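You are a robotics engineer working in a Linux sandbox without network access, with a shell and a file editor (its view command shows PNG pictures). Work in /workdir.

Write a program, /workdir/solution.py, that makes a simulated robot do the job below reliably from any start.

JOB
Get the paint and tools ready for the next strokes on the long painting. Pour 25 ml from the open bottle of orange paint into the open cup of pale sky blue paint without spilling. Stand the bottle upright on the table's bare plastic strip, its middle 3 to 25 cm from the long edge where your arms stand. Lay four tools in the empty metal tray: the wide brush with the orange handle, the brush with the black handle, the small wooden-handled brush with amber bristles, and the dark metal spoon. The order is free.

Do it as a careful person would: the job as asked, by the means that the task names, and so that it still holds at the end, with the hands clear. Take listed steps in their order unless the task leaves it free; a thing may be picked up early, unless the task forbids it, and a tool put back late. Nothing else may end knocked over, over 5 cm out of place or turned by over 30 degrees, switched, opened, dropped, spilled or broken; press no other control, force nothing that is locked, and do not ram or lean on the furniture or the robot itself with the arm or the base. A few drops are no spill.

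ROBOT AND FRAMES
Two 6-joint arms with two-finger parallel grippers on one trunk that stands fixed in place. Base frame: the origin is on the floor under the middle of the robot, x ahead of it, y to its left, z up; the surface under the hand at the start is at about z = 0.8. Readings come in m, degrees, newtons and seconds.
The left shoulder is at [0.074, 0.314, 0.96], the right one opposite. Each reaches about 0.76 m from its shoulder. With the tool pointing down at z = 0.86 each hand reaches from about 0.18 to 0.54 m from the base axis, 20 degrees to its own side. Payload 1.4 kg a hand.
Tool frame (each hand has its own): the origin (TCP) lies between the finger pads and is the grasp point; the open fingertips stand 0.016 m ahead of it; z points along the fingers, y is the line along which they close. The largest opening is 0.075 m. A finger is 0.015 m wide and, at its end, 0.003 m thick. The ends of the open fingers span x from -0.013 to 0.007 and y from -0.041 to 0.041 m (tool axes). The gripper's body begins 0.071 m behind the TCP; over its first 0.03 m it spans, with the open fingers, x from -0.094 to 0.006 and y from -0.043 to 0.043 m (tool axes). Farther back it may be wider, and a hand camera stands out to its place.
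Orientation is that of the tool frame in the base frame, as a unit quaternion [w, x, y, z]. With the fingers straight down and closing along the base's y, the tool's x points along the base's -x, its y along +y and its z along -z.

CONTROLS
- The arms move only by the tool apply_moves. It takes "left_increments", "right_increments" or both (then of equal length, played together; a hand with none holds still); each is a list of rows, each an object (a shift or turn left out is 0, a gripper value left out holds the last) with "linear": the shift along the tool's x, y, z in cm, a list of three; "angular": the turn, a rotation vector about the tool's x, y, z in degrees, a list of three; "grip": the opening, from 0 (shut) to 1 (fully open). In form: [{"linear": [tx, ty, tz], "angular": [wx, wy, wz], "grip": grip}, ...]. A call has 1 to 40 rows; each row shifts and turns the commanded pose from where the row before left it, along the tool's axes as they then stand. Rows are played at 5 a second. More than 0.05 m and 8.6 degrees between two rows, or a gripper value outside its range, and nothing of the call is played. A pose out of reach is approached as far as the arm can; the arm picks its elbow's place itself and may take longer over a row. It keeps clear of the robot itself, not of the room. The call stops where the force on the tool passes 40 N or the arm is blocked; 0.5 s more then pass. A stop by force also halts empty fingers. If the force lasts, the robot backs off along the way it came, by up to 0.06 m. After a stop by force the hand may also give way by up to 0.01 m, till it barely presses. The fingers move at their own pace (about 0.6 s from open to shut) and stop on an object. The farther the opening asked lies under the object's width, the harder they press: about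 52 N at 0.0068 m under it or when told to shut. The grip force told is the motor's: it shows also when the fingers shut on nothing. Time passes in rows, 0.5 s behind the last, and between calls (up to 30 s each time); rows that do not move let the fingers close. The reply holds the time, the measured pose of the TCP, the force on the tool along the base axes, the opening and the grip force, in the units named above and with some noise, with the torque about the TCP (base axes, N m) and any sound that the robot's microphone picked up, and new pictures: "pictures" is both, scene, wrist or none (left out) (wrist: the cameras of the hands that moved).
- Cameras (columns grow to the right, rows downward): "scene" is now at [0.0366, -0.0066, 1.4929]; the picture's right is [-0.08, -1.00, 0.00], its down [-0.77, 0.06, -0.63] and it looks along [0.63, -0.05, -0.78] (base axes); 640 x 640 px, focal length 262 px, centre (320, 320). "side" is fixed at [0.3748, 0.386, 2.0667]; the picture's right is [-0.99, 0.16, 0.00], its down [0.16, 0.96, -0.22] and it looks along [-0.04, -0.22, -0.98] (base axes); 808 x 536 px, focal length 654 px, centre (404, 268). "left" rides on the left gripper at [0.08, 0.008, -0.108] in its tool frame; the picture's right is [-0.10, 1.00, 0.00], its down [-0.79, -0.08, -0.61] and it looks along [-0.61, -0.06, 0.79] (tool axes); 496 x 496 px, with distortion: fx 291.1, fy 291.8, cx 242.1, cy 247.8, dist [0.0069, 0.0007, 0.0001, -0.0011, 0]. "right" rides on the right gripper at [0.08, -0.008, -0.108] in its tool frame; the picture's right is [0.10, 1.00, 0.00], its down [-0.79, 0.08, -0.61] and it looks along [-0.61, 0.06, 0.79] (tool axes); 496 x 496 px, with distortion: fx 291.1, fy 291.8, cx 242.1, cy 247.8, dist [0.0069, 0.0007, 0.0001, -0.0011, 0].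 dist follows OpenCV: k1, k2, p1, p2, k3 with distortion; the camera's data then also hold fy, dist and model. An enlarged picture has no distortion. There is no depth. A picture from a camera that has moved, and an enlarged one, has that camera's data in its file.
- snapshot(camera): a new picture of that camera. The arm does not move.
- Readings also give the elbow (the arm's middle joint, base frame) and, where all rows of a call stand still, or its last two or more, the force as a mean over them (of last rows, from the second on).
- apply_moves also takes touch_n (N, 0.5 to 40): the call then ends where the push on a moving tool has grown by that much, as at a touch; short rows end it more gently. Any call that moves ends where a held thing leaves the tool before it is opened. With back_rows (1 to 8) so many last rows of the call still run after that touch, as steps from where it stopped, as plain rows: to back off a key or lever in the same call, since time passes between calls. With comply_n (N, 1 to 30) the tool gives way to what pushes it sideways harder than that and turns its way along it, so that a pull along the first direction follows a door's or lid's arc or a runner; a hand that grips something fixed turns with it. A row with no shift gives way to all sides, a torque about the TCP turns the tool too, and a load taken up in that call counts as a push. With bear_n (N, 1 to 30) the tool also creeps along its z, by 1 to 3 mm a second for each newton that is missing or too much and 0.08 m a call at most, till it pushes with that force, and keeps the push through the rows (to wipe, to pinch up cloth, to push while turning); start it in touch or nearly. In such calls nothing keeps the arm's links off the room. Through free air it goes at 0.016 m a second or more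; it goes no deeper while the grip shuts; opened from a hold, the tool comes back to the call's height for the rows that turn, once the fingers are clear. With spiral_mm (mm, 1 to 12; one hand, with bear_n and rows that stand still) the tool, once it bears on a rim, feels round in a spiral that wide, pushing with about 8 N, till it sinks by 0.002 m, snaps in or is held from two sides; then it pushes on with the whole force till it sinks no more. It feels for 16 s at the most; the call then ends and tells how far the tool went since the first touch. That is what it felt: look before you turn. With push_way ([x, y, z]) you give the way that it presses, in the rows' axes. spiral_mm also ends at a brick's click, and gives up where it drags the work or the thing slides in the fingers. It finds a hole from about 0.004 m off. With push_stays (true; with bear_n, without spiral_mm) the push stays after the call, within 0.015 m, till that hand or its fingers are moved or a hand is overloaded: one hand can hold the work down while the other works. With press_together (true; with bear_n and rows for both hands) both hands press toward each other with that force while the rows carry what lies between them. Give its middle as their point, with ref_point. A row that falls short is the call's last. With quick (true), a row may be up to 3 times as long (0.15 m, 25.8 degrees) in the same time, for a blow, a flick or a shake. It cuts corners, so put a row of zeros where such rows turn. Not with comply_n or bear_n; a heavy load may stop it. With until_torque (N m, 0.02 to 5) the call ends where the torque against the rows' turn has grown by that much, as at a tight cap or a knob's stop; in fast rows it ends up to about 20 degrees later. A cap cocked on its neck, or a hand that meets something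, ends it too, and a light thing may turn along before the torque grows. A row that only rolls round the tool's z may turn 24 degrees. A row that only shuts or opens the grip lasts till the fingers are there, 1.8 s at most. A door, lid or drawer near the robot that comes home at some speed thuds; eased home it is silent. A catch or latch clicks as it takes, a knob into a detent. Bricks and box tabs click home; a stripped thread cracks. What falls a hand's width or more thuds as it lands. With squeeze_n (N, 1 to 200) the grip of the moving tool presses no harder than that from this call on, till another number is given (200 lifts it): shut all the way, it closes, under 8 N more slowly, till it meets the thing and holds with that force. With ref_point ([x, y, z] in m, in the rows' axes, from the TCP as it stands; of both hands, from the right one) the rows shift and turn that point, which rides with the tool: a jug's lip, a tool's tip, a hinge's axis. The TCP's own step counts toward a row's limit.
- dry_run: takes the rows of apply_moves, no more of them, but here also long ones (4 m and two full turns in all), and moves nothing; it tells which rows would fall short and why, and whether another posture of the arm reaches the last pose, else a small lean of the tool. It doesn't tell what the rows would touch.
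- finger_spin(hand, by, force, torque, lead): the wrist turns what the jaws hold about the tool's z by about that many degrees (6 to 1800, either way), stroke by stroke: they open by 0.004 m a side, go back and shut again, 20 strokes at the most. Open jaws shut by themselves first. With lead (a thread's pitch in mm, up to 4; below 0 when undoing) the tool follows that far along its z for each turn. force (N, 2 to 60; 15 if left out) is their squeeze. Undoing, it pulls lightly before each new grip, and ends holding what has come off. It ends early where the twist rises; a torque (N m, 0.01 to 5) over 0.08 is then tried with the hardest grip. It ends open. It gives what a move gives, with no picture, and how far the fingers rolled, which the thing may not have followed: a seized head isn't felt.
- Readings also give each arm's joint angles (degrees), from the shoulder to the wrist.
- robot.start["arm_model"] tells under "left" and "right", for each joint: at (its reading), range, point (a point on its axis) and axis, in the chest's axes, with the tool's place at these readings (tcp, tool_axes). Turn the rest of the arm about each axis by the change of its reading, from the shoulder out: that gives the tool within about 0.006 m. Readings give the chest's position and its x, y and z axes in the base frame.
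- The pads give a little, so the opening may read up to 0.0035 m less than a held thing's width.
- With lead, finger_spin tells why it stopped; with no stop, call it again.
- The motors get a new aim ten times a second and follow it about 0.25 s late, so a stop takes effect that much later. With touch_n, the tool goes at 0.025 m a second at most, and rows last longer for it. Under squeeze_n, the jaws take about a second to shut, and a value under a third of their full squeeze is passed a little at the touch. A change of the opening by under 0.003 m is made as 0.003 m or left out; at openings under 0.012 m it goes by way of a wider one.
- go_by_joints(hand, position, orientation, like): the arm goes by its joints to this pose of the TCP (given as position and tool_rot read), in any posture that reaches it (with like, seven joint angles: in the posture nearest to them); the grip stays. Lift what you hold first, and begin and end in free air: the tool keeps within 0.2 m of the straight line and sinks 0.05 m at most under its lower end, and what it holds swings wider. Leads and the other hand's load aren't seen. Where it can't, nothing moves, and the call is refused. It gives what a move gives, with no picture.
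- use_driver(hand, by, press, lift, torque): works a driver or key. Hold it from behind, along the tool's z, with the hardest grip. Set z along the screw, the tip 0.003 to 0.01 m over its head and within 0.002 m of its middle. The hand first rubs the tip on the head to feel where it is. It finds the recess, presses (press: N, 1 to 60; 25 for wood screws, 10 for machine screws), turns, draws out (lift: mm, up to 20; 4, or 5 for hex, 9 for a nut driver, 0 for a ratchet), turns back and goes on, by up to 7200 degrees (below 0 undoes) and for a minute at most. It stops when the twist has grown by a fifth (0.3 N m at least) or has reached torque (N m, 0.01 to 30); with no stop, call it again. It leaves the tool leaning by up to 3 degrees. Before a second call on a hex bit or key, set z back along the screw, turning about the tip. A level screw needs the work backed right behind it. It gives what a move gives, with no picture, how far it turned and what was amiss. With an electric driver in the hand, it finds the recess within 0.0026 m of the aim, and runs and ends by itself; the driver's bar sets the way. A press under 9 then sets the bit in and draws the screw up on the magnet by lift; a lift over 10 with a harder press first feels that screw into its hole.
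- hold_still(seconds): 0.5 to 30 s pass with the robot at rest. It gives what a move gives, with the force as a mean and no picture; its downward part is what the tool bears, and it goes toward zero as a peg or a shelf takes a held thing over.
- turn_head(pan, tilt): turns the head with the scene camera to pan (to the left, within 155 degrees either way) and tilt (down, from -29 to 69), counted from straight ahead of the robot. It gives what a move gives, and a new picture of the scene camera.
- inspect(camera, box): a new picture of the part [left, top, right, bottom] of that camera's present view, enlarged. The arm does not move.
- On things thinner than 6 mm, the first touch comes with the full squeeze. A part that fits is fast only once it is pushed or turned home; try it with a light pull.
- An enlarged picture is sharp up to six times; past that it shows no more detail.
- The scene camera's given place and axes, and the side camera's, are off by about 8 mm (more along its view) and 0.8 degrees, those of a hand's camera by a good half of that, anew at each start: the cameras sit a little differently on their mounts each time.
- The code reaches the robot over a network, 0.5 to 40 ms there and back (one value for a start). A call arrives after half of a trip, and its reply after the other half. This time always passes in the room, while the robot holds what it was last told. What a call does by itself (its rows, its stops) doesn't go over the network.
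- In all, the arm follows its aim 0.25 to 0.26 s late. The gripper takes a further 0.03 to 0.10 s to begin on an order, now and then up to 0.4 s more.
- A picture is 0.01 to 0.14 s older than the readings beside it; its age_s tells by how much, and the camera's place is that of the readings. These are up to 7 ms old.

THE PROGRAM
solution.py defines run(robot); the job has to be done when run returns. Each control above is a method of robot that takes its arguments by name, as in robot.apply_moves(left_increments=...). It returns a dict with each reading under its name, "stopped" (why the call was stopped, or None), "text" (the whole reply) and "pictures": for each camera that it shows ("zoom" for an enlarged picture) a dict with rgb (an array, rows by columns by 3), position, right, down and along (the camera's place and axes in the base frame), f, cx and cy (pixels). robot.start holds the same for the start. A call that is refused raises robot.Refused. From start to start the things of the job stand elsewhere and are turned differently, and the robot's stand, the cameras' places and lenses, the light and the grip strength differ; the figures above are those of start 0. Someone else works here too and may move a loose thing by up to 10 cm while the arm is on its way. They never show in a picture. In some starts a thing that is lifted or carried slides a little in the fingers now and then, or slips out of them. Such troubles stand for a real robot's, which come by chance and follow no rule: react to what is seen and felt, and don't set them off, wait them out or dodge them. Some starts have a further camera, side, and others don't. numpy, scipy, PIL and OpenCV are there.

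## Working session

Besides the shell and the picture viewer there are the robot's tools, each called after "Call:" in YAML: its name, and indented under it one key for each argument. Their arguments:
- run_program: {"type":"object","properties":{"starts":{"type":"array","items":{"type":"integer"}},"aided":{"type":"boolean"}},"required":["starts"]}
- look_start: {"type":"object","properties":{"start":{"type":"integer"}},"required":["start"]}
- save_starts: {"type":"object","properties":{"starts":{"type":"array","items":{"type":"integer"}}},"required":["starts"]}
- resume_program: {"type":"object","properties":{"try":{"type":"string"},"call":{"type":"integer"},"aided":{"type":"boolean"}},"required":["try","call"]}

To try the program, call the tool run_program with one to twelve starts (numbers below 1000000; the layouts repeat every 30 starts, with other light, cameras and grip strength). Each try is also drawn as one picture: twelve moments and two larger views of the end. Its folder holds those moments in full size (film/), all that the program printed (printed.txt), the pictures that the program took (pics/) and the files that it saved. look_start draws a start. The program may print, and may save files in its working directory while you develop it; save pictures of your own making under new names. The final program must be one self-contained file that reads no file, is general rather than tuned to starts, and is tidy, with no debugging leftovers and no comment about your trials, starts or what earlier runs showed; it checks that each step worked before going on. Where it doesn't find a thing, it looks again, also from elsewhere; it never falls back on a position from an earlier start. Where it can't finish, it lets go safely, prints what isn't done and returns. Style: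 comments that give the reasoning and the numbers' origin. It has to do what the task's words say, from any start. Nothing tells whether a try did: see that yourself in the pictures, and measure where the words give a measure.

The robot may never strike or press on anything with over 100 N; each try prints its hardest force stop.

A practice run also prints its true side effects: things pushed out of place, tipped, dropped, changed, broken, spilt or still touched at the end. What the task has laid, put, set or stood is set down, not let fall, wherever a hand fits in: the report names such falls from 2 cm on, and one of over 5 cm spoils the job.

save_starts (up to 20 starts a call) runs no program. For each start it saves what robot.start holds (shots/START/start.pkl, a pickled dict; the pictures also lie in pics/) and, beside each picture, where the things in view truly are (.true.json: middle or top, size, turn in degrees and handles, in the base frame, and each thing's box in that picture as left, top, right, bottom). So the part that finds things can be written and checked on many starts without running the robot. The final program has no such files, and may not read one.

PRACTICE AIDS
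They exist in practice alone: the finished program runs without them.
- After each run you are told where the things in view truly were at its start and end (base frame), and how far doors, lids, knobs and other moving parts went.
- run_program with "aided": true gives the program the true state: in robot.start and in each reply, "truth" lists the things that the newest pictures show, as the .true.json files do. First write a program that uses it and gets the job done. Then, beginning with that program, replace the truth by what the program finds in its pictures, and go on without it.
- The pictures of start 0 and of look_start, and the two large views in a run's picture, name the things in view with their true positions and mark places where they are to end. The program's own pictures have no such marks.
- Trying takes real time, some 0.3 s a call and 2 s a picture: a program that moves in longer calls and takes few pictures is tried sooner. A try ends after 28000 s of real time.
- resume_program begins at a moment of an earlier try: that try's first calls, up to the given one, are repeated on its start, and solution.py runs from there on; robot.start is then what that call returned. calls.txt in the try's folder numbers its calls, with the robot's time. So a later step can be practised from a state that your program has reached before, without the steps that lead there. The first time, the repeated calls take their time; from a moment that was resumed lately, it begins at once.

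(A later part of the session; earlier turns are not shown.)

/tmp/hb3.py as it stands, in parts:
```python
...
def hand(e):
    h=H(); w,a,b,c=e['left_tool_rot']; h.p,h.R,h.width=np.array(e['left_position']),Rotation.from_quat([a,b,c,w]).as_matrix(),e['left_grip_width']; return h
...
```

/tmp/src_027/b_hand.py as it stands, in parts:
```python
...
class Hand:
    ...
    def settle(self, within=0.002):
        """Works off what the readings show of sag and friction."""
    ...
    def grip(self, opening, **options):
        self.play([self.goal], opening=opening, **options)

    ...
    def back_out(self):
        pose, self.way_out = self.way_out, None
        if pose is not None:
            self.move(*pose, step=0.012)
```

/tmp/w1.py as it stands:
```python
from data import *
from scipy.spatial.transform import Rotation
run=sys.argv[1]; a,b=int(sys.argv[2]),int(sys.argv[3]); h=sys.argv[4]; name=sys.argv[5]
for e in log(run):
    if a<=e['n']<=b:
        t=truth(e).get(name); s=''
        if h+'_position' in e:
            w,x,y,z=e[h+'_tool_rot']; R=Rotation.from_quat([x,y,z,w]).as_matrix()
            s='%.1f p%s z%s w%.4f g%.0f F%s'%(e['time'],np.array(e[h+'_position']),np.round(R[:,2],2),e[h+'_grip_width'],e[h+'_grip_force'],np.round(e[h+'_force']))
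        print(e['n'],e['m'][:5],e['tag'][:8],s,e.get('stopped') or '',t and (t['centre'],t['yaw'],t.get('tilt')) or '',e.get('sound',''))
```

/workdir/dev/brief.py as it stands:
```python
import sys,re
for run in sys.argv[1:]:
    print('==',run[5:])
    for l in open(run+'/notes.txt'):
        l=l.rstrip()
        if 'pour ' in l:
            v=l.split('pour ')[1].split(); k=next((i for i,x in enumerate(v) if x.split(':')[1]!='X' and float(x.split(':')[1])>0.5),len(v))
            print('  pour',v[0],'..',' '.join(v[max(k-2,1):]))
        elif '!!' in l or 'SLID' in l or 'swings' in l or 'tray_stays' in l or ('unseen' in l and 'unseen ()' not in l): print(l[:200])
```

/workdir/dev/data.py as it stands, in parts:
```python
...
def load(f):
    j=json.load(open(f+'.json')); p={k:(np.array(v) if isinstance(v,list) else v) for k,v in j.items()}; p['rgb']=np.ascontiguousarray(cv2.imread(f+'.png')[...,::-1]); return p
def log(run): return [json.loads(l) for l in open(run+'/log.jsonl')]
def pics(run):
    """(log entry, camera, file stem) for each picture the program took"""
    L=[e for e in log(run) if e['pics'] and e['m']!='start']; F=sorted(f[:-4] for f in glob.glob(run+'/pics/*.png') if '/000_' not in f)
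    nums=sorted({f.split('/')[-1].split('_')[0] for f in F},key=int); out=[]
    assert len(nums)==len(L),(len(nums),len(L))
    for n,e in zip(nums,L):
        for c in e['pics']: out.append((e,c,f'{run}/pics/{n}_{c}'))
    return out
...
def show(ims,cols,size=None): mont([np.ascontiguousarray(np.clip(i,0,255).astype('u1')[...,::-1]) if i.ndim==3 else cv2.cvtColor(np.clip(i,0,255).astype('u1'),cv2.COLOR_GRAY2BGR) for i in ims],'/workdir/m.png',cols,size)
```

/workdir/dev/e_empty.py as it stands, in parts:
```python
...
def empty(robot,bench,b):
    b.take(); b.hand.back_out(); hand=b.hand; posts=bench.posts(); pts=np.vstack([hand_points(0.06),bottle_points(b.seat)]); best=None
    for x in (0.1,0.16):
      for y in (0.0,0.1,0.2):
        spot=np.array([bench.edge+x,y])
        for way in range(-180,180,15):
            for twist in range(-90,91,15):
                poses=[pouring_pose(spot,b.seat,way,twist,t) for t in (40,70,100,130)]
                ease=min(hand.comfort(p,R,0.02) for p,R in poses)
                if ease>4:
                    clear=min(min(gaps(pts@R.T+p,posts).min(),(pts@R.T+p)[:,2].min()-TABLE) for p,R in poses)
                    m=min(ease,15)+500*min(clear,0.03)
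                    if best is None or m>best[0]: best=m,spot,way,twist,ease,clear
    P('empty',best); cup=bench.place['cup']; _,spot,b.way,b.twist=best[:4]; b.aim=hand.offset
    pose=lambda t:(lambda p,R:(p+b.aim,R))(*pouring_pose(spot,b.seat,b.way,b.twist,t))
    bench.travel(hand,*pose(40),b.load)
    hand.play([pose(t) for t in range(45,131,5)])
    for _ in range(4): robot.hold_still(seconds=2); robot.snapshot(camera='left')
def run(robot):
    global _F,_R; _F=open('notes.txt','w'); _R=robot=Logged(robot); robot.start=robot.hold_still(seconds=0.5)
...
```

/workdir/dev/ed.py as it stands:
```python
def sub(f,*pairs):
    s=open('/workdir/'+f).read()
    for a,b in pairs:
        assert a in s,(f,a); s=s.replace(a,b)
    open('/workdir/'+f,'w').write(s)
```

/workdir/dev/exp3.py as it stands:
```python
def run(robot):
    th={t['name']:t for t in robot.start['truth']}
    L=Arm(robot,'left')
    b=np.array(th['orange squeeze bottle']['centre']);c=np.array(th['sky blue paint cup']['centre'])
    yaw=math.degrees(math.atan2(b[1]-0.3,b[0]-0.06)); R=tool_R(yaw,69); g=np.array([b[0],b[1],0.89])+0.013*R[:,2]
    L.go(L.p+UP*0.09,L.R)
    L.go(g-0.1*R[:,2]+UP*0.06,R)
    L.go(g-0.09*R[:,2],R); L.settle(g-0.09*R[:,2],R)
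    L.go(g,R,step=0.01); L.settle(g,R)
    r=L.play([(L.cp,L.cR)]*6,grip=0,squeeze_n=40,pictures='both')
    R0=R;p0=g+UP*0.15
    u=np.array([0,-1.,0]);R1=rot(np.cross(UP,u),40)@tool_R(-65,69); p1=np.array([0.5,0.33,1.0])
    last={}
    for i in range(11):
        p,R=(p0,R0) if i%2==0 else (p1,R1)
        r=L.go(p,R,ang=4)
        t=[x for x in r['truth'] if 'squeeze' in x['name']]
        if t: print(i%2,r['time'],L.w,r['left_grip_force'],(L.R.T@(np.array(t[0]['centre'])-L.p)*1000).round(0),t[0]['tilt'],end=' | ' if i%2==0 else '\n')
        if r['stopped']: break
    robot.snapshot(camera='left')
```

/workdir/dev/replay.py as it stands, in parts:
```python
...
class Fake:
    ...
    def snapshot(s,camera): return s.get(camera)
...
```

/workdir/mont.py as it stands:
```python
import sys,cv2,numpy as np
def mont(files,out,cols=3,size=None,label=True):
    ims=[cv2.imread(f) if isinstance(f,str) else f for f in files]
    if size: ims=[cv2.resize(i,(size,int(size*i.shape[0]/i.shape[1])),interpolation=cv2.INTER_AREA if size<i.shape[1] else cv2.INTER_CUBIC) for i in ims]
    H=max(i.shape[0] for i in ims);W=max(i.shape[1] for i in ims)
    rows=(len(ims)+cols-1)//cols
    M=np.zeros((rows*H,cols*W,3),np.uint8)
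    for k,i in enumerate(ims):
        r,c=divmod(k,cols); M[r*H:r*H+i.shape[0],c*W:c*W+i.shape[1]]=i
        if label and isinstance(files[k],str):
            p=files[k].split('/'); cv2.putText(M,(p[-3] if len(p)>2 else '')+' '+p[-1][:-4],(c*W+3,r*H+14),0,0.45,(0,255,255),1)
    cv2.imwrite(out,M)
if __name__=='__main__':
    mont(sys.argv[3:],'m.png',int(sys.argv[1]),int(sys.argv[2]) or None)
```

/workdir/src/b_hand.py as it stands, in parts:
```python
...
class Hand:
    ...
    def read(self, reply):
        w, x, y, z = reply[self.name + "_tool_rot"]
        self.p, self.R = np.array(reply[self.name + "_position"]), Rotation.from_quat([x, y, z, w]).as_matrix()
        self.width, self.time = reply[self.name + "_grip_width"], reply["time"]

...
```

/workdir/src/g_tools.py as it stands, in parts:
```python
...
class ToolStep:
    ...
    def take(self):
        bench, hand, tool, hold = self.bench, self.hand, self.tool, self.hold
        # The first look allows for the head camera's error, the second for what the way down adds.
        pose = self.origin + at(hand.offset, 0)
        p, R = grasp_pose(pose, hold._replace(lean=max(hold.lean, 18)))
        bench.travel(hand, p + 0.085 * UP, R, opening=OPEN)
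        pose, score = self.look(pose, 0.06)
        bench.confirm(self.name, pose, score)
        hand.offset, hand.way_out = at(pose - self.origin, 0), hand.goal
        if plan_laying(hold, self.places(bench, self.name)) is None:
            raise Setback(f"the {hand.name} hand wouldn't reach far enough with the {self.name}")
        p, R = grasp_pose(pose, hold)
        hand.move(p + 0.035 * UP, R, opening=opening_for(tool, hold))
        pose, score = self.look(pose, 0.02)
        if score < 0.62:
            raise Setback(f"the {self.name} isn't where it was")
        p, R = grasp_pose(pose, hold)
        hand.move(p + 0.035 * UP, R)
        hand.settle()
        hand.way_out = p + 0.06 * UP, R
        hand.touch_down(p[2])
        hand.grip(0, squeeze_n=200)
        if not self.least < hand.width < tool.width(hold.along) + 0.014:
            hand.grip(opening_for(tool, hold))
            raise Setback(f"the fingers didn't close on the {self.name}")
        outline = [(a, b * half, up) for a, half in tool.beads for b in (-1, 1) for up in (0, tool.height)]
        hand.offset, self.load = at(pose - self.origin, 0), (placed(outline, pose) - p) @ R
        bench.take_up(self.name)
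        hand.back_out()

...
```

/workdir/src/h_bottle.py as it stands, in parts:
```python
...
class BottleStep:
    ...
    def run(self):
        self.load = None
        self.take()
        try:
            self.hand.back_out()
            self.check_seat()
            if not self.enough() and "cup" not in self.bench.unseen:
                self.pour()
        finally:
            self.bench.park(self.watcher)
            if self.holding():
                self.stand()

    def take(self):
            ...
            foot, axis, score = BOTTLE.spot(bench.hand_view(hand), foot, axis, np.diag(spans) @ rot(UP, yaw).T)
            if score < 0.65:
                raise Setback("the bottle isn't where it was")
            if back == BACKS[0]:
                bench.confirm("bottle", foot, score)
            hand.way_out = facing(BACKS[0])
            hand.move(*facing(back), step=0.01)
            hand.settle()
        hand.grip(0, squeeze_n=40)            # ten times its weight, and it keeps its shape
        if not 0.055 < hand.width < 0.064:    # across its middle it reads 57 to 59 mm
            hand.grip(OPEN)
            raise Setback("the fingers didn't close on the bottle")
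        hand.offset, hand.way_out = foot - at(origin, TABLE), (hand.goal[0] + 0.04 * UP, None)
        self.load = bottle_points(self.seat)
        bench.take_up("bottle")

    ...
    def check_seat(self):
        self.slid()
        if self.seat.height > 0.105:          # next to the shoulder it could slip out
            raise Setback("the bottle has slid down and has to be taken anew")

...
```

```bash
cd /workdir && cat dev/ed.py; ./py - <<'E'
from data import *
for run in sorted(glob.glob('runs/02[479]*')):
    L=log(run); print(run[5:],[round(e[h+'_grip_force']) for e in L if e['k'].get('squeeze_n')==200 for h in ('left','right') if e[h+'_grip_width']<0.05 and e[h+'_grip_force']>5], [e['tag'] for e in L if e['tag'].startswith('align 40')][:1])
from ed import sub
sub('src/h_bottle.py',("            self.hand.back_out()\n            self.check_seat()\n","            self.hand.back_out()\n            self.hand.settle(0.005)           # its weight takes back most of that lift\n            self.check_seat()\n"),
("hand.grip(0, squeeze_n=40)            # ten times its weight, and it keeps its shape","hand.grip(0, squeeze_n=200)"))
sub('dev/e_empty.py',("b.hand.back_out(); hand","b.hand.back_out(); b.hand.settle(0.005); hand"))
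E
./build e_empty
```

```text
def sub(f,*pairs):
    s=open('/workdir/'+f).read()
    for a,b in pairs:
        assert a in s,(f,a); s=s.replace(a,b)
    open('/workdir/'+f,'w').write(s)
024_start25 [59, 60, 60, 60] ['align 40 -91.9 20 69']
024_start27 [53, 53, 53, 53, 53, 53, 53, 53] ['align 40 -83.4 20 69']
024_start31 [53, 53, 53, 52] ['align 40 -83.8 20 69']
024_start33 [59, 59, 60, 59] ['align 40 -93.0 20 69']
024_start35 [55, 55, 55, 55] ['align 40 -84.3 20 69']
024_start38 [52, 53, 52, 54] ['align 40 -87.3 20 69']
024_start48 [53, 54, 54, 54] ['align 40 -84.7 30 69']
024_start49 [59, 58, 59, 59] ['align 40 -78.0 20 69']
027_start27 [52, 53, 53, 53] ['align 40 -83.4 30 69']
027_start38 [53, 53, 53, 53] ['align 40 -87.1 20 69']
027_start40 [56, 56, 56] ['align 40 -87.6 20 62']
027_start41 [53, 53, 53, 53] ['align 40 -79.8 20 69']
027_start42 [52, 52, 52, 52] ['align 40 -81.0 20 69']
027_start43 [50, 51, 51, 51] ['align 40 -87.4 20 69']
027_start44 [52, 51, 51, 51] ['align 40 -86.5 20 69']
027_start48 [54, 54, 54, 53] ['align 40 -84.7 30 69']
029_start27 [53, 54, 53, 53] ['align 40 -83.4 30 69']
029_start38 [53, 53, 53, 53] ['align 40 -87.3 20 69']
029_start40 [56, 56, 56, 56] ['align 40 -87.6 20 69']
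029_start42 [52, 52, 52, 52] ['align 40 -81.0 20 69']
029_start43 [51, 51, 51, 51] ['align 40 -87.4 20 69']
029_start45 [50, 50, 50, 50] ['align 40 -80.3 20 69']
```

Call:
run_program:
  starts: [27]
  aided: true

```text
start 27: the program ran to its end; ended at 56 s after 40 calls; force stops 0; side effects: bottle orange tipped; bottle orange is still touched; picture: runs/034_start27/film.png
truly, at the start (base frame, m): orange squeeze bottle middle [0.467, 0.433, 0.879], turned 131.0 degrees; sky blue paint cup middle [0.583, 0.278, 0.847], turned -2.0 degrees; bare front strip top [0.46, 0.131, 0.8], turned -90.0 degrees; wide orange brush middle [0.436, 0.176, 0.809], turned -171.0 degrees; metal drip tray middle [0.475, -0.08, 0.811], turned 0.0 degrees; black mop brush middle [0.471, 0.086, 0.81], turned 0.0 degrees; small amber brush middle [0.417, -0.306, 0.804], turned -128.0 degrees; old spoon middle [0.429, 0.285, 0.803], turned 16.0 degrees; orange nozzle tip middle [0.45, 0.55, 0.851], turned -90.0 degrees; orange nozzle cap middle [0.45, 0.55, 0.826], turned -90.0 degrees; sky blue cup lid middle [0.53, 0.65, 0.803], turned -90.0 degrees; canvas riser middle [0.78, -0.142, 0.83], turned -76.0 degrees
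truly, at the end (base frame, m): orange squeeze bottle middle [0.452, 0.037, 1.034], turned -70.0 degrees; sky blue paint cup middle [0.583, 0.278, 0.847], turned -2.0 degrees; bare front strip top [0.46, 0.131, 0.8], turned -90.0 degrees; wide orange brush middle [0.436, 0.176, 0.809], turned -171.0 degrees; metal drip tray middle [0.475, -0.08, 0.811], turned 0.0 degrees; black mop brush middle [0.471, 0.086, 0.81], turned 0.0 degrees; small amber brush middle [0.417, -0.306, 0.804], turned -128.0 degrees; old spoon middle [0.429, 0.285, 0.803], turned 16.0 degrees; canvas riser middle [0.78, -0.142, 0.83], turned -76.0 degrees
```

```bash
cd /workdir; R=$(ls -d runs/*_start27 | tail -1); ./py /tmp/w1.py $R 24 45 left bottle; ./py - <<'E'
from data import *
P=pics(sorted(glob.glob('runs/*_start27'))[-1]); show([load(f)['rgb'] for e,c,f in P[-4:]],4,350)
E
```

```text
24 snaps take bot   ([0.467, 0.433, 0.879], 131.0, 0) 
25 apply take bot 29.7 p[0.4684 0.4335 0.8948] z[ 0.89  0.29 -0.36] w0.0751 g0 F[-1.  1.  1.]  ([0.467, 0.433, 0.879], 131.0, 0) 
26 apply take bot 31.1 p[0.4683 0.4338 0.8949] z[ 0.89  0.29 -0.36] w0.0578 g53 F[-2.  1.  0.]  ([0.467, 0.433, 0.879], 130.0, 0) 
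27 apply  32.5 p[0.4583 0.4298 0.9094] z[ 0.86  0.28 -0.43] w0.0578 g53 F[ 2.  2. -7.]  ([0.455, 0.428, 0.893], 130.0, 5) 
28 apply  33.3 p[0.4657 0.4334 0.9288] z[ 0.87  0.29 -0.39] w0.0578 g53 F[-0.  0. -8.]  ([0.464, 0.431, 0.912], 131.0, 2) 
29 apply  34.0 p[0.4659 0.4329 0.9306] z[ 0.87  0.29 -0.39] w0.0578 g53 F[-2.  0. -8.]  ([0.464, 0.431, 0.914], 131.0, 2) 
30 apply  34.7 p[0.4693 0.4335 0.9358] z[ 0.88  0.29 -0.37] w0.0578 g53 F[ 1.  0. -3.]  ([0.468, 0.432, 0.919], 131.0, 1) 
31 apply  42.0 p[0.4403 0.0482 0.9962] z[ 0.26 -0.52 -0.81] w0.0569 g48 F[-0.  0. -4.]  ([0.446, 0.059, 0.988], 8.0, 41) 
32 apply  46.2 p[0.4396 0.0321 1.0359] z[ 0.83  0.46 -0.32] w0.0563 g45 F[-2. 11. -2.]  ([0.452, 0.038, 1.033], -70.0, 130) 
33 hold_  48.7 p[0.4397 0.0317 1.0362] z[ 0.83  0.46 -0.32] w0.0562 g45 F[-0.  5. -2.]  ([0.453, 0.038, 1.034], -70.0, 130) 
34 snaps    ([0.453, 0.038, 1.034], -70.0, 130) 
35 hold_  51.2 p[0.4397 0.0316 1.0362] z[ 0.83  0.46 -0.32] w0.0562 g45 F[-1.  5. -1.]  ([0.453, 0.037, 1.034], -70.0, 130) 
36 snaps    ([0.453, 0.037, 1.034], -70.0, 130) 
37 hold_  53.8 p[0.4396 0.0318 1.0365] z[ 0.83  0.46 -0.32] w0.0562 g45 F[-1.  4. -1.]  ([0.453, 0.037, 1.034], -70.0, 130) 
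38 snaps    ([0.453, 0.037, 1.034], -70.0, 130) 
39 hold_  56.3 p[0.4396 0.0317 1.0365] z[ 0.83  0.46 -0.32] w0.0562 g45 F[-2.  4. -1.]  ([0.452, 0.037, 1.034], -70.0, 130) 
40 snaps    ([0.452, 0.037, 1.034], -70.0, 130) 
```

View /workdir/m.png

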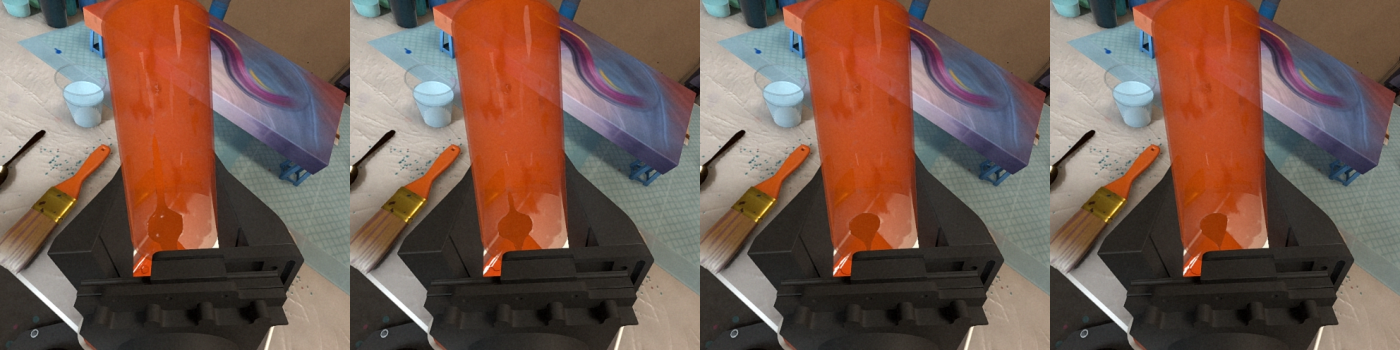

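```bash
cd /workdir && ./py - <<'E'
from ed import sub
sub('dev/e_empty.py',("for y in (0.0,0.1,0.2):","for y in bench.place['tray'][1]+np.array([0.22,0.25]):"),("for x in (0.1,0.16):","for x in (0.06,0.1):"),("for _ in range(4): robot.hold_still(seconds=2); robot.snapshot(camera='left')","for _ in range(4): robot.hold_still(seconds=2)\n    robot.snapshot(camera='left')"))
E
./build e_empty; ls runs/031_start40/film
```

```text
00_0s.png
01_28s.png
02_52s.png
03_85s.png
04_109s.png
05_140s.png
06_181s.png
07_235s.png
08_291s.png
09_370s.png
10_383s.png
11_466s.png
```

Call:
run_program:
  starts: [27]
  aided: true

```text
start 27: the program ran to its end; ended at 59 s after 41 calls; force stops 0; side effects: bottle orange tipped; spilled 220 ml or g; bottle orange is still touched; something was spilt; picture: runs/035_start27/film.png
truly, at the start (base frame, m): orange squeeze bottle middle [0.467, 0.433, 0.879], turned 131.0 degrees; sky blue paint cup middle [0.583, 0.278, 0.847], turned -2.0 degrees; bare front strip top [0.46, 0.131, 0.8], turned -90.0 degrees; wide orange brush middle [0.436, 0.176, 0.809], turned -171.0 degrees; metal drip tray middle [0.475, -0.08, 0.811], turned 0.0 degrees; black mop brush middle [0.471, 0.086, 0.81], turned 0.0 degrees; small amber brush middle [0.417, -0.306, 0.804], turned -128.0 degrees; old spoon middle [0.429, 0.285, 0.803], turned 16.0 degrees; orange nozzle tip middle [0.45, 0.55, 0.851], turned -90.0 degrees; orange nozzle cap middle [0.45, 0.55, 0.826], turned -90.0 degrees; sky blue cup lid middle [0.53, 0.65, 0.803], turned -90.0 degrees; canvas riser middle [0.78, -0.142, 0.83], turned -76.0 degrees
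truly, at the end (base frame, m): orange squeeze bottle middle [0.411, 0.179, 1.034], turned -68.0 degrees; sky blue paint cup middle [0.583, 0.278, 0.847], turned -2.0 degrees; bare front strip top [0.46, 0.131, 0.8], turned -90.0 degrees; wide orange brush middle [0.436, 0.176, 0.809], turned -171.0 degrees; metal drip tray middle [0.475, -0.08, 0.811], turned 0.0 degrees; black mop brush middle [0.471, 0.086, 0.81], turned 0.0 degrees; small amber brush middle [0.417, -0.306, 0.804], turned -128.0 degrees; old spoon middle [0.429, 0.285, 0.803], turned 16.0 degrees; orange nozzle tip middle [0.45, 0.55, 0.851], turned -90.0 degrees; orange nozzle cap middle [0.45, 0.55, 0.826], turned -90.0 degrees
```

Call:
resume_program:
  try: "029_start27"
  call: 420
  aided: true

```text
start 27: the program ran to its end; ended at 443 s after 35 calls; force stops 0; side effects: bottle orange tipped; spilled 195 ml or g; bottle orange is still touched; something was spilt; picture: runs/036_start27/film.png
truly, at the start (base frame, m): orange squeeze bottle middle [0.467, 0.433, 0.879], turned 131.0 degrees; sky blue paint cup middle [0.583, 0.278, 0.847], turned -2.0 degrees; bare front strip top [0.46, 0.131, 0.8], turned -90.0 degrees; wide orange brush middle [0.436, 0.176, 0.809], turned -171.0 degrees; metal drip tray middle [0.475, -0.08, 0.811], turned 0.0 degrees; black mop brush middle [0.471, 0.086, 0.81], turned 0.0 degrees; small amber brush middle [0.417, -0.306, 0.804], turned -128.0 degrees; old spoon middle [0.429, 0.285, 0.803], turned 16.0 degrees; orange nozzle tip middle [0.45, 0.55, 0.851], turned -90.0 degrees; orange nozzle cap middle [0.45, 0.55, 0.826], turned -90.0 degrees; sky blue cup lid middle [0.53, 0.65, 0.803], turned -90.0 degrees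; canvas riser middle [0.78, -0.142, 0.83], turned -76.0 degrees
truly, at the end (base frame, m): orange squeeze bottle middle [0.406, 0.172, 1.025], turned -89.0 degrees; sky blue paint cup middle [0.583, 0.278, 0.847], turned -2.0 degrees; bare front strip top [0.46, 0.131, 0.8], turned -90.0 degrees; wide orange brush middle [0.475, -0.068, 0.814], turned 175.0 degrees; metal drip tray middle [0.475, -0.085, 0.811], turned 0.0 degrees; black mop brush middle [0.471, -0.111, 0.814], turned -1.0 degrees; small amber brush middle [0.434, -0.148, 0.808], turned -179.0 degrees; old spoon middle [0.435, -0.019, 0.807], turned -14.0 degrees; orange nozzle cap middle [0.45, 0.55, 0.826], turned -90.0 degrees
truly, parts that move: teal nozzle tip turns from 0 (shut) to 130 (open) degrees: -0 at the start, -0 to -0 on the way, -0 at the end
```

```bash
cd /workdir; ./py - <<'E'
from data import *
ims=[cv2.imread(r+'/film.png')[600:,:640,::-1] for r in ['runs/031_start40',*sorted(glob.glob('runs/*_start27'))[-2:]]]
show([cv2.resize(i[130:290,130:400],None,fx=2,fy=2) for i in ims],3)
E
```

```text
(no output)
```

View /workdir/m.png

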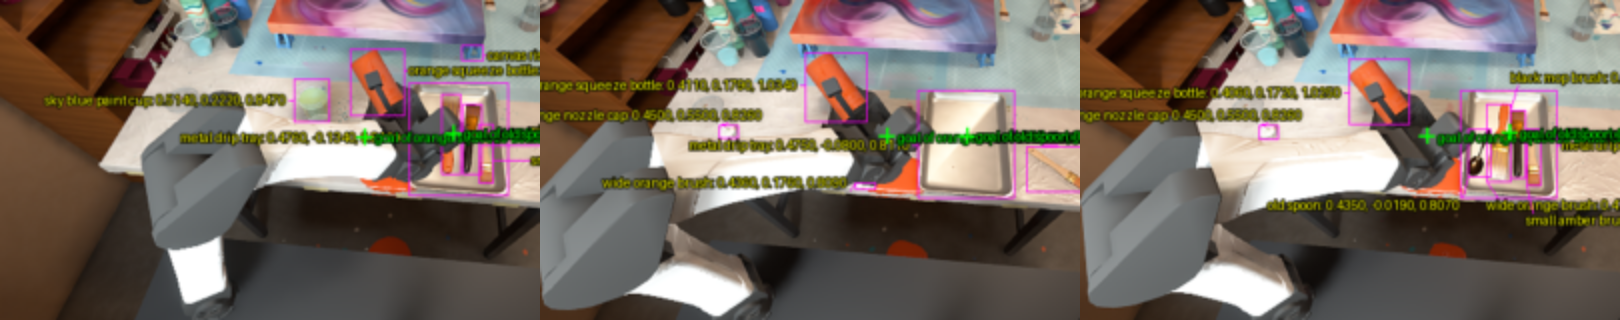

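```bash
cd /workdir && ./py - <<'E'
from data import *
ims=[]
for tag,k in (('obs',-1),('pour',-2),('after',-1)):
  for r in sorted(glob.glob('runs/029*')):
    P=[x for x in pics(r) if x[0]['tag']==tag and x[1]=='zoom' and x[0]['k']['camera']=='right']
    im=load(P[k][2])['rgb'][::-1,::-1]; ims.append(cv2.resize(im,(300,260),interpolation=cv2.INTER_AREA))
show(ims,6)
E
```

```text
(no output)
```

View /workdir/m.png

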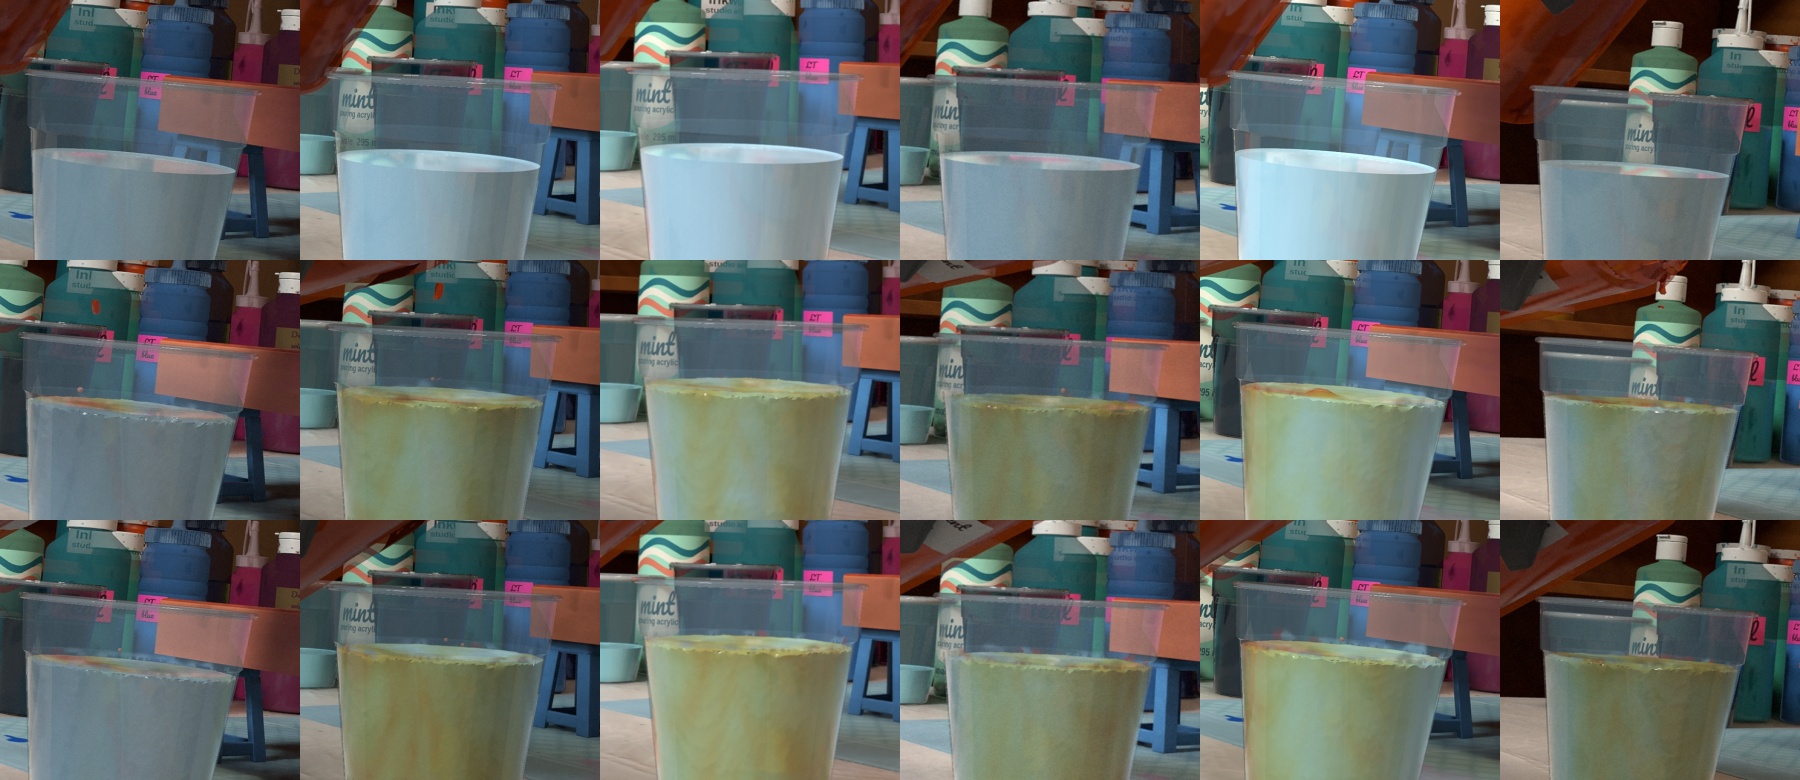

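```bash
cd /workdir && ./py - <<'E'
from data import *
ims=[]
for r in sorted(glob.glob('runs/02[1-7]*')):
    try: P=[x for x in pics(r) if x[0]['tag']=='after' and x[1]=='zoom' and x[0]['k']['camera']=='right']
    except Exception: continue
    if not P: continue
    im=cv2.resize(load(P[-1][2])['rgb'][::-1,::-1],(240,210),interpolation=cv2.INTER_AREA)[50:]; im=np.ascontiguousarray(im); cv2.putText(im,r[5:],(2,14),0,0.5,(255,255,0),1); ims.append(im)
show(ims,7)
E
```

```text
(no output)
```

View /workdir/m.png

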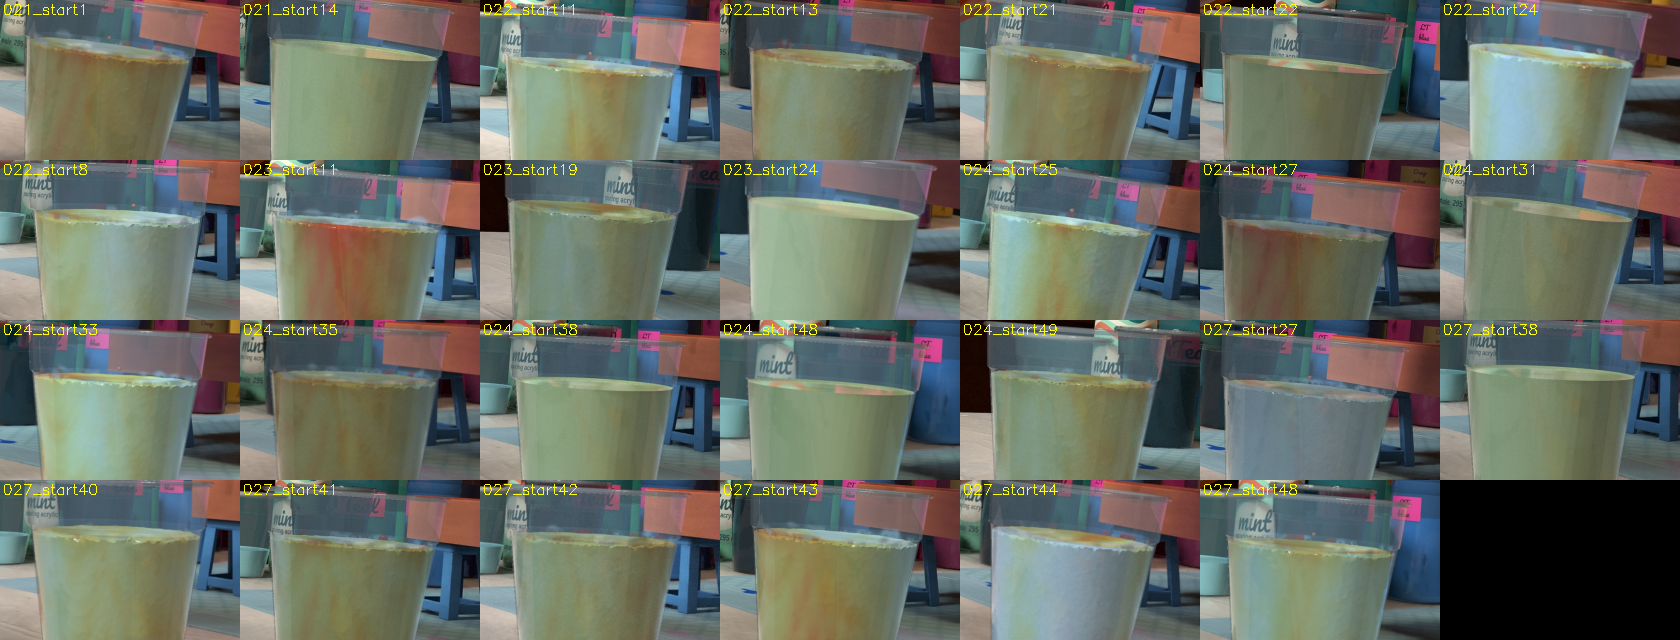

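```bash
cd /workdir && ./py dev/brief.py runs/027_start38 runs/024_start48 runs/024_start38 runs/024_start31 runs/023_start24 | grep -e pour -e ==; tail -5 runs/027_start38/calls.txt; tail -5 runs/024_start48/calls.txt; tail -5 runs/024_start31/calls.txt
```

```text
== 027_start38
  pour 54.0:-2.6 .. 81.0:-0.8 81.6:0.0 82.2:3.0 82.5:5.7 82.3:7.6 81.8:10.3 81.3:12.6 80.9:13.8 80.6:15.0 80.5:16.1 80.7:16.9 81.0:17.7 81.2:18.5 81.5:19.2 81.7:20.0 81.9:21.2 81.9:22.0 81.8:22.0 81.9:22.8 82.1:23.6
  pour 67.1:27.5 .. 67.1:27.5 67.1:27.5
== 024_start48
  pour 54.0:-2.2 .. 81.6:-1.5 82.2:-0.7 82.8:1.9 83.3:4.8 83.2:8.2 82.7:10.9 82.2:13.1 81.7:15.4 81.2:17.0 80.9:17.7 80.8:18.5 80.9:19.4 81.1:20.0 81.3:20.8 81.4:21.6 81.5:22.3 81.5:22.7 81.6:23.1 81.7:23.5 81.8:24.3
  pour 66.8:27.4 .. 66.8:27.4 66.8:27.4
== 024_start38
  pour 54.0:-2.5 .. 83.4:-0.7 84.0:0.0 84.6:2.2 85.1:4.7 85.0:8.3 84.5:10.9 84.0:13.5 83.5:15.7 83.0:17.2 82.6:17.6 82.6:17.9 82.9:18.7 83.3:19.1 83.7:19.4 84.1:19.8 84.5:20.6 84.8:21.3 84.9:22.4 84.9:23.6
  pour 69.9:27.3 .. 69.9:27.3 69.9:27.3
== 024_start31
  pour 54.0:-2.7 .. 84.0:-1.7 84.6:-0.4 85.2:2.7 85.6:5.8 85.4:8.1 84.9:10.6 84.4:13.1 83.9:14.7 83.5:16.3 83.3:16.3 83.5:16.7 84.0:17.8 84.4:18.8 84.7:19.8 84.7:20.2 84.9:20.8 85.1:21.8 85.2:22.6 85.1:23.8
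  pour 70.1:27.4 .. 70.1:27.4 70.1:27.4
== 023_start24
  pour 54.0:-2.3 .. 85.8:-2.1 86.4:-0.6 87.0:0.8 87.6:2.9 87.9:5.4 87.7:8.7 87.2:11.3 86.7:13.6 86.2:16.0 85.7:17.4 85.4:17.6 85.4:18.6 85.7:19.6 85.9:19.6 86.1:20.0 86.5:20.6 86.9:21.5 87.0:21.9 87.1:22.7 87.1:23.9
  pour 72.1:27.6 .. 72.1:27.6 72.1:27.6
427 390.8 s inspect
428 394.9 s apply_moves
429 394.9 s inspect
430 394.9 s inspect
431 395.0 s inspect
558 527.8 s inspect
559 532.0 s apply_moves
560 532.0 s inspect
561 532.0 s inspect
562 532.0 s inspect
354 333.0 s inspect
355 336.9 s apply_moves
356 336.9 s inspect
357 336.9 s inspect
358 337.0 s inspect
```

Call:
run_program:
  starts: [38,31]
  aided: true

```text
start 38: the program ran to its end; ended at 67 s after 44 calls; force stops 0; side effects: bottle orange tipped; spilled 244 ml or g; bottle orange is still touched; something was spilt; picture: runs/037_start38/film.png
truly, at the start (base frame, m): orange squeeze bottle middle [0.415, 0.385, 0.879], turned 165.0 degrees; sky blue paint cup middle [0.482, 0.217, 0.847], turned 94.0 degrees; bare front strip top [0.41, 0.081, 0.8], turned -90.0 degrees; wide orange brush middle [0.421, 0.115, 0.809], turned 0.0 degrees; metal drip tray middle [0.409, -0.148, 0.811], turned 165.0 degrees; black mop brush middle [0.421, 0.036, 0.81], turned 0.0 degrees; small amber brush middle [0.5, -0.385, 0.804], turned -119.0 degrees; old spoon middle [0.36, 0.241, 0.803], turned -114.0 degrees; orange nozzle cap middle [0.4, 0.5, 0.826], turned -90.0 degrees; sky blue cup lid middle [0.48, 0.6, 0.803], turned -90.0 degrees; canvas riser middle [0.73, -0.192, 0.83], turned -76.0 degrees; aqua cup lid middle [0.673, 0.613, 0.886], turned 10.0 degrees; aqua paint cup middle [0.673, 0.613, 0.843], turned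 10.0 degrees; viridian cup lid middle [0.719, 0.532, 0.898], turned -50.0 degrees; viridian paint cup middle [0.719, 0.531, 0.849], turned -50.0 degrees
truly, at the end (base frame, m): orange squeeze bottle middle [0.347, 0.108, 1.01], turned -102.0 degrees; sky blue paint cup middle [0.482, 0.217, 0.847], turned 94.0 degrees; bare front strip top [0.41, 0.081, 0.8], turned -90.0 degrees; wide orange brush middle [0.421, 0.115, 0.809], turned 0.0 degrees; metal drip tray middle [0.409, -0.148, 0.811], turned 165.0 degrees; black mop brush middle [0.421, 0.036, 0.81], turned 0.0 degrees; small amber brush middle [0.5, -0.385, 0.804], turned -119.0 degrees; old spoon middle [0.36, 0.241, 0.803], turned -114.0 degrees; orange nozzle tip middle [0.4, 0.5, 0.851], turned -90.0 degrees; orange nozzle cap middle [0.4, 0.5, 0.826], turned -90.0 degrees

start 31: the program ran to its end; ended at 58 s after 40 calls; force stops 0; side effects: bottle orange tipped; spilled 204 ml or g; bottle orange is still touched; something was spilt; picture: runs/037_start31/film.png
truly, at the start (base frame, m): orange squeeze bottle middle [0.45, 0.386, 0.879], turned -46.0 degrees; sky blue paint cup middle [0.52, 0.26, 0.847], turned -90.0 degrees; bare front strip top [0.41, 0.131, 0.8], turned -90.0 degrees; wide orange brush middle [0.421, 0.165, 0.809], turned 0.0 degrees; metal drip tray middle [0.409, -0.057, 0.811], turned -179.0 degrees; black mop brush middle [0.421, 0.086, 0.81], turned 0.0 degrees; small amber brush middle [0.377, -0.305, 0.804], turned -168.0 degrees; old spoon middle [0.355, 0.287, 0.803], turned 8.0 degrees; orange nozzle tip middle [0.4, 0.55, 0.851], turned -90.0 degrees; orange nozzle cap middle [0.4, 0.55, 0.826], turned -90.0 degrees;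 sky blue cup lid middle [0.48, 0.65, 0.803], turned -90.0 degrees; canvas riser middle [0.73, -0.142, 0.83], turned -76.0 degrees; aqua cup lid middle [0.673, 0.663, 0.886], turned 10.0 degrees; aqua paint cup middle [0.673, 0.663, 0.843], turned 10.0 degrees
truly, at the end (base frame, m): orange squeeze bottle middle [0.344, 0.197, 1.035], turned 104.0 degrees; sky blue paint cup middle [0.52, 0.26, 0.847], turned -90.0 degrees; bare front strip top [0.41, 0.131, 0.8], turned -90.0 degrees; wide orange brush middle [0.421, 0.165, 0.809], turned 0.0 degrees; metal drip tray middle [0.409, -0.057, 0.811], turned -179.0 degrees; black mop brush middle [0.421, 0.086, 0.81], turned 0.0 degrees; small amber brush middle [0.377, -0.305, 0.804], turned -168.0 degrees; old spoon middle [0.355, 0.287, 0.803], turned 8.0 degrees; orange nozzle tip middle [0.4, 0.55, 0.851], turned -90.0 degrees; orange nozzle cap middle [0.4, 0.55, 0.826], turned -90.0 degrees
truly, parts that move: teal nozzle tip turns from 0 (shut) to 130 (open) degrees: -0 at the start, -0 to -0 on the way, -0 at the end
```

Call:
resume_program:
  try: "027_start38"
  call: 428
  aided: true

```text
start 38: the program ran to its end; ended at 475 s after 56 calls; force stops 0; side effects: bottle orange tipped; spilled 214 ml or g; bottle orange is still touched; something was spilt; picture: runs/038_start38/film.png
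truly, at the start (base frame, m): orange squeeze bottle middle [0.415, 0.385, 0.879], turned 165.0 degrees; sky blue paint cup middle [0.482, 0.217, 0.847], turned 94.0 degrees; bare front strip top [0.41, 0.081, 0.8], turned -90.0 degrees; wide orange brush middle [0.421, 0.115, 0.809], turned 0.0 degrees; metal drip tray middle [0.409, -0.148, 0.811], turned 165.0 degrees; black mop brush middle [0.421, 0.036, 0.81], turned 0.0 degrees; small amber brush middle [0.5, -0.385, 0.804], turned -119.0 degrees; old spoon middle [0.36, 0.241, 0.803], turned -114.0 degrees; orange nozzle cap middle [0.4, 0.5, 0.826], turned -90.0 degrees; sky blue cup lid middle [0.48, 0.6, 0.803], turned -90.0 degrees; canvas riser middle [0.73, -0.192, 0.83], turned -76.0 degrees; aqua cup lid middle [0.673, 0.613, 0.886], turned 10.0 degrees; aqua paint cup middle [0.673, 0.613, 0.843], turned 10.0 degrees; viridian cup lid middle [0.719, 0.532, 0.898], turned -50.0 degrees; viridian paint cup middle [0.719, 0.531, 0.849], turned -50.0 degrees
truly, at the end (base frame, m): orange squeeze bottle middle [0.352, 0.101, 1.013], turned -168.0 degrees; sky blue paint cup middle [0.482, 0.217, 0.847], turned 94.0 degrees; bare front strip top [0.41, 0.081, 0.8], turned -90.0 degrees; wide orange brush middle [0.411, -0.139, 0.813], turned -17.0 degrees; metal drip tray middle [0.411, -0.147, 0.811], turned 164.0 degrees; black mop brush middle [0.392, -0.175, 0.814], turned -18.0 degrees; small amber brush middle [0.364, -0.199, 0.808], turned 161.0 degrees; old spoon middle [0.373, -0.082, 0.807], turned 175.0 degrees
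truly, parts that move: spray trigger turns from 0 (shut) to 20 (open) degrees: -0 at the start, -0 to -0 on the way, -0 at the end
```

Call:
resume_program:
  try: "024_start31"
  call: 355
  aided: true

```text
start 31: the program ran to its end; ended at 383 s after 35 calls; force stops 0; side effects: bottle orange tipped; spilled 174 ml or g; bottle orange is still touched; something was spilt; picture: runs/039_start31/film.png
truly, at the start (base frame, m): orange squeeze bottle middle [0.45, 0.386, 0.879], turned -46.0 degrees; sky blue paint cup middle [0.52, 0.26, 0.847], turned -90.0 degrees; bare front strip top [0.41, 0.131, 0.8], turned -90.0 degrees; wide orange brush middle [0.421, 0.165, 0.809], turned 0.0 degrees; metal drip tray middle [0.409, -0.057, 0.811], turned -179.0 degrees; black mop brush middle [0.421, 0.086, 0.81], turned 0.0 degrees; small amber brush middle [0.377, -0.305, 0.804], turned -168.0 degrees; old spoon middle [0.355, 0.287, 0.803], turned 8.0 degrees; orange nozzle tip middle [0.4, 0.55, 0.851], turned -90.0 degrees; orange nozzle cap middle [0.4, 0.55, 0.826], turned -90.0 degrees; sky blue cup lid middle [0.48, 0.65, 0.803], turned -90.0 degrees; canvas riser middle [0.73, -0.142, 0.83], turned -76.0 degrees; aqua cup lid middle [0.673, 0.663, 0.886], turned 10.0 degrees; aqua paint cup middle [0.673, 0.663, 0.843], turned 10.0 degrees
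truly, at the end (base frame, m): orange squeeze bottle middle [0.342, 0.201, 1.015], turned 59.0 degrees; sky blue paint cup middle [0.52, 0.26, 0.847], turned -90.0 degrees; bare front strip top [0.41, 0.131, 0.8], turned -90.0 degrees; wide orange brush middle [0.413, -0.042, 0.813], turned 0.0 degrees; metal drip tray middle [0.409, -0.058, 0.811], turned -179.0 degrees; black mop brush middle [0.413, -0.091, 0.814], turned -2.0 degrees; small amber brush middle [0.375, -0.118, 0.808], turned -176.0 degrees; old spoon middle [0.411, 0.002, 0.807], turned 3.0 degrees; orange nozzle tip middle [0.4, 0.55, 0.851], turned -90.0 degrees; orange nozzle cap middle [0.4, 0.55, 0.826], turned -90.0 degrees
```

```bash
cd /workdir; ./py - <<'E'
from data import *
ims=[cv2.imread(r+'/film.png')[600:,:640,::-1] for r in sorted(glob.glob('runs/03[789]*'))]
show([cv2.resize(i[130:290,130:400],None,fx=1.5,fy=1.5) for i in ims],4)
E
```

```text
(no output)
```

View /workdir/m.png

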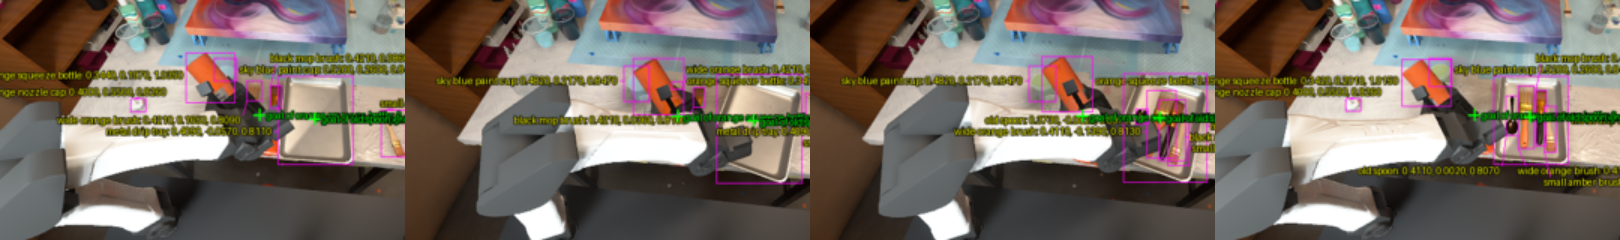

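```bash
cd /workdir && grep -l '"late"' runs/*/log.jsonl; grep -h -e late -e 'pour ' $(grep -l '"late"' runs/*/log.jsonl | sed 's/log.jsonl/notes.txt/') | cut -c1-1500 | sed 's/54.0.*:-0\.[0-9] /.. /'; ./py - <<'E'
from data import *
ims=[]
for r in sorted(glob.glob('runs/0[12]*')):
    try: P=[x for x in pics(r) if x[0]['tag'] in('after','late') and x[1]=='zoom' and x[0]['k']['camera']=='right']
    except Exception: continue
    if not any(x[0]['tag']=='late' for x in P): continue
    for e,c,f in P[-5:]:
        im=cv2.resize(load(f)['rgb'][::-1,::-1],(300,260),interpolation=cv2.INTER_AREA)[80:220]; im=np.ascontiguousarray(im); cv2.putText(im,r[5:]+' %d'%e['n'],(2,14),0,0.5,(255,255,0),1); ims.append(im)
show(ims,5)
E
```

```text
runs/023_start11/log.jsonl
runs/023_start19/log.jsonl
runs/023_start24/log.jsonl
  92.4 #136   pour .. 80.4:0.4 81.0:3.3 81.3:5.9 81.1:9.7 80.6:12.3 80.1:13.5 79.6:15.4 79.6:17.3 79.5:18.0 79.4:19.2 79.4:19.6 79.6:20.1 79.9:21.9 79.9:22.6
  95.5 #141   pour 64.9:24.2 64.9:24.6 64.9:24.2
 162.9 #149 late 64.9:24.2 64.9:22.6 64.9:22.6 64.9:23.0
  93.4 #145   pour 54.0:-3.0 55.5:-2.7 57.0:-2.7 58.5:-2.7 60.0:-2.7 61.5:-1.5 63.0:-1.1 64.5:-1.5 66.0:-1.1 66.6:-1.1 67.2:-1.5 67.8:-1.1 68.4:-1.1 69.0:-1.5 69.6:-1.5 70.2:-1.5 70.8:-1.5 71.4:-1.5 72.0:-1.5 72.6:-1.5 73.2:-1.5 73.8:-1.5 74.4:-1.9 75.0:-1.9 75.6:-1.9 76.2:-2.1 76.8:-1.9 77.4:-1.9 78.0:-1.9 78.6:-2.3 79.2:-1.9 79.8:-1.1 80.4:0.4 81.0:1.1 81.6:3.8 81.8:6.5 81.6:9.2 81.1:11.2 80.6:12.3 80.4:15.0 80.1:15.8 80.1:17.0 80.1:18.6 80.1:19.4 80.1:20.4 80.1:20.4 80.3:21.3 80.5:22.1 80.6:22.1 80.8:22.9 80.9:24.1
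  96.4 #150   pour 65.9:25.3 65.9:25.7 65.9:25.3
 163.6 #158 late 65.9:25.7 65.9:25.3 65.9:25.5 65.9:26.5
  99.3 #165   pour .. 87.0:0.8 87.6:2.9 87.9:5.4 87.7:8.7 87.2:11.3 86.7:13.6 86.2:16.0 85.7:17.4 85.4:17.6 85.4:18.6 85.7:19.6 85.9:19.6 86.1:20.0 86.5:20.6 86.9:21.5 87.0:21.9 87.1:22.7 87.1:23.9
 102.2 #170   pour 72.1:27.6 72.1:27.6 72.1:27.6
 169.4 #178 late 72.1:27.6 72.1:27.6 72.1:27.6 72.1:28.0
```

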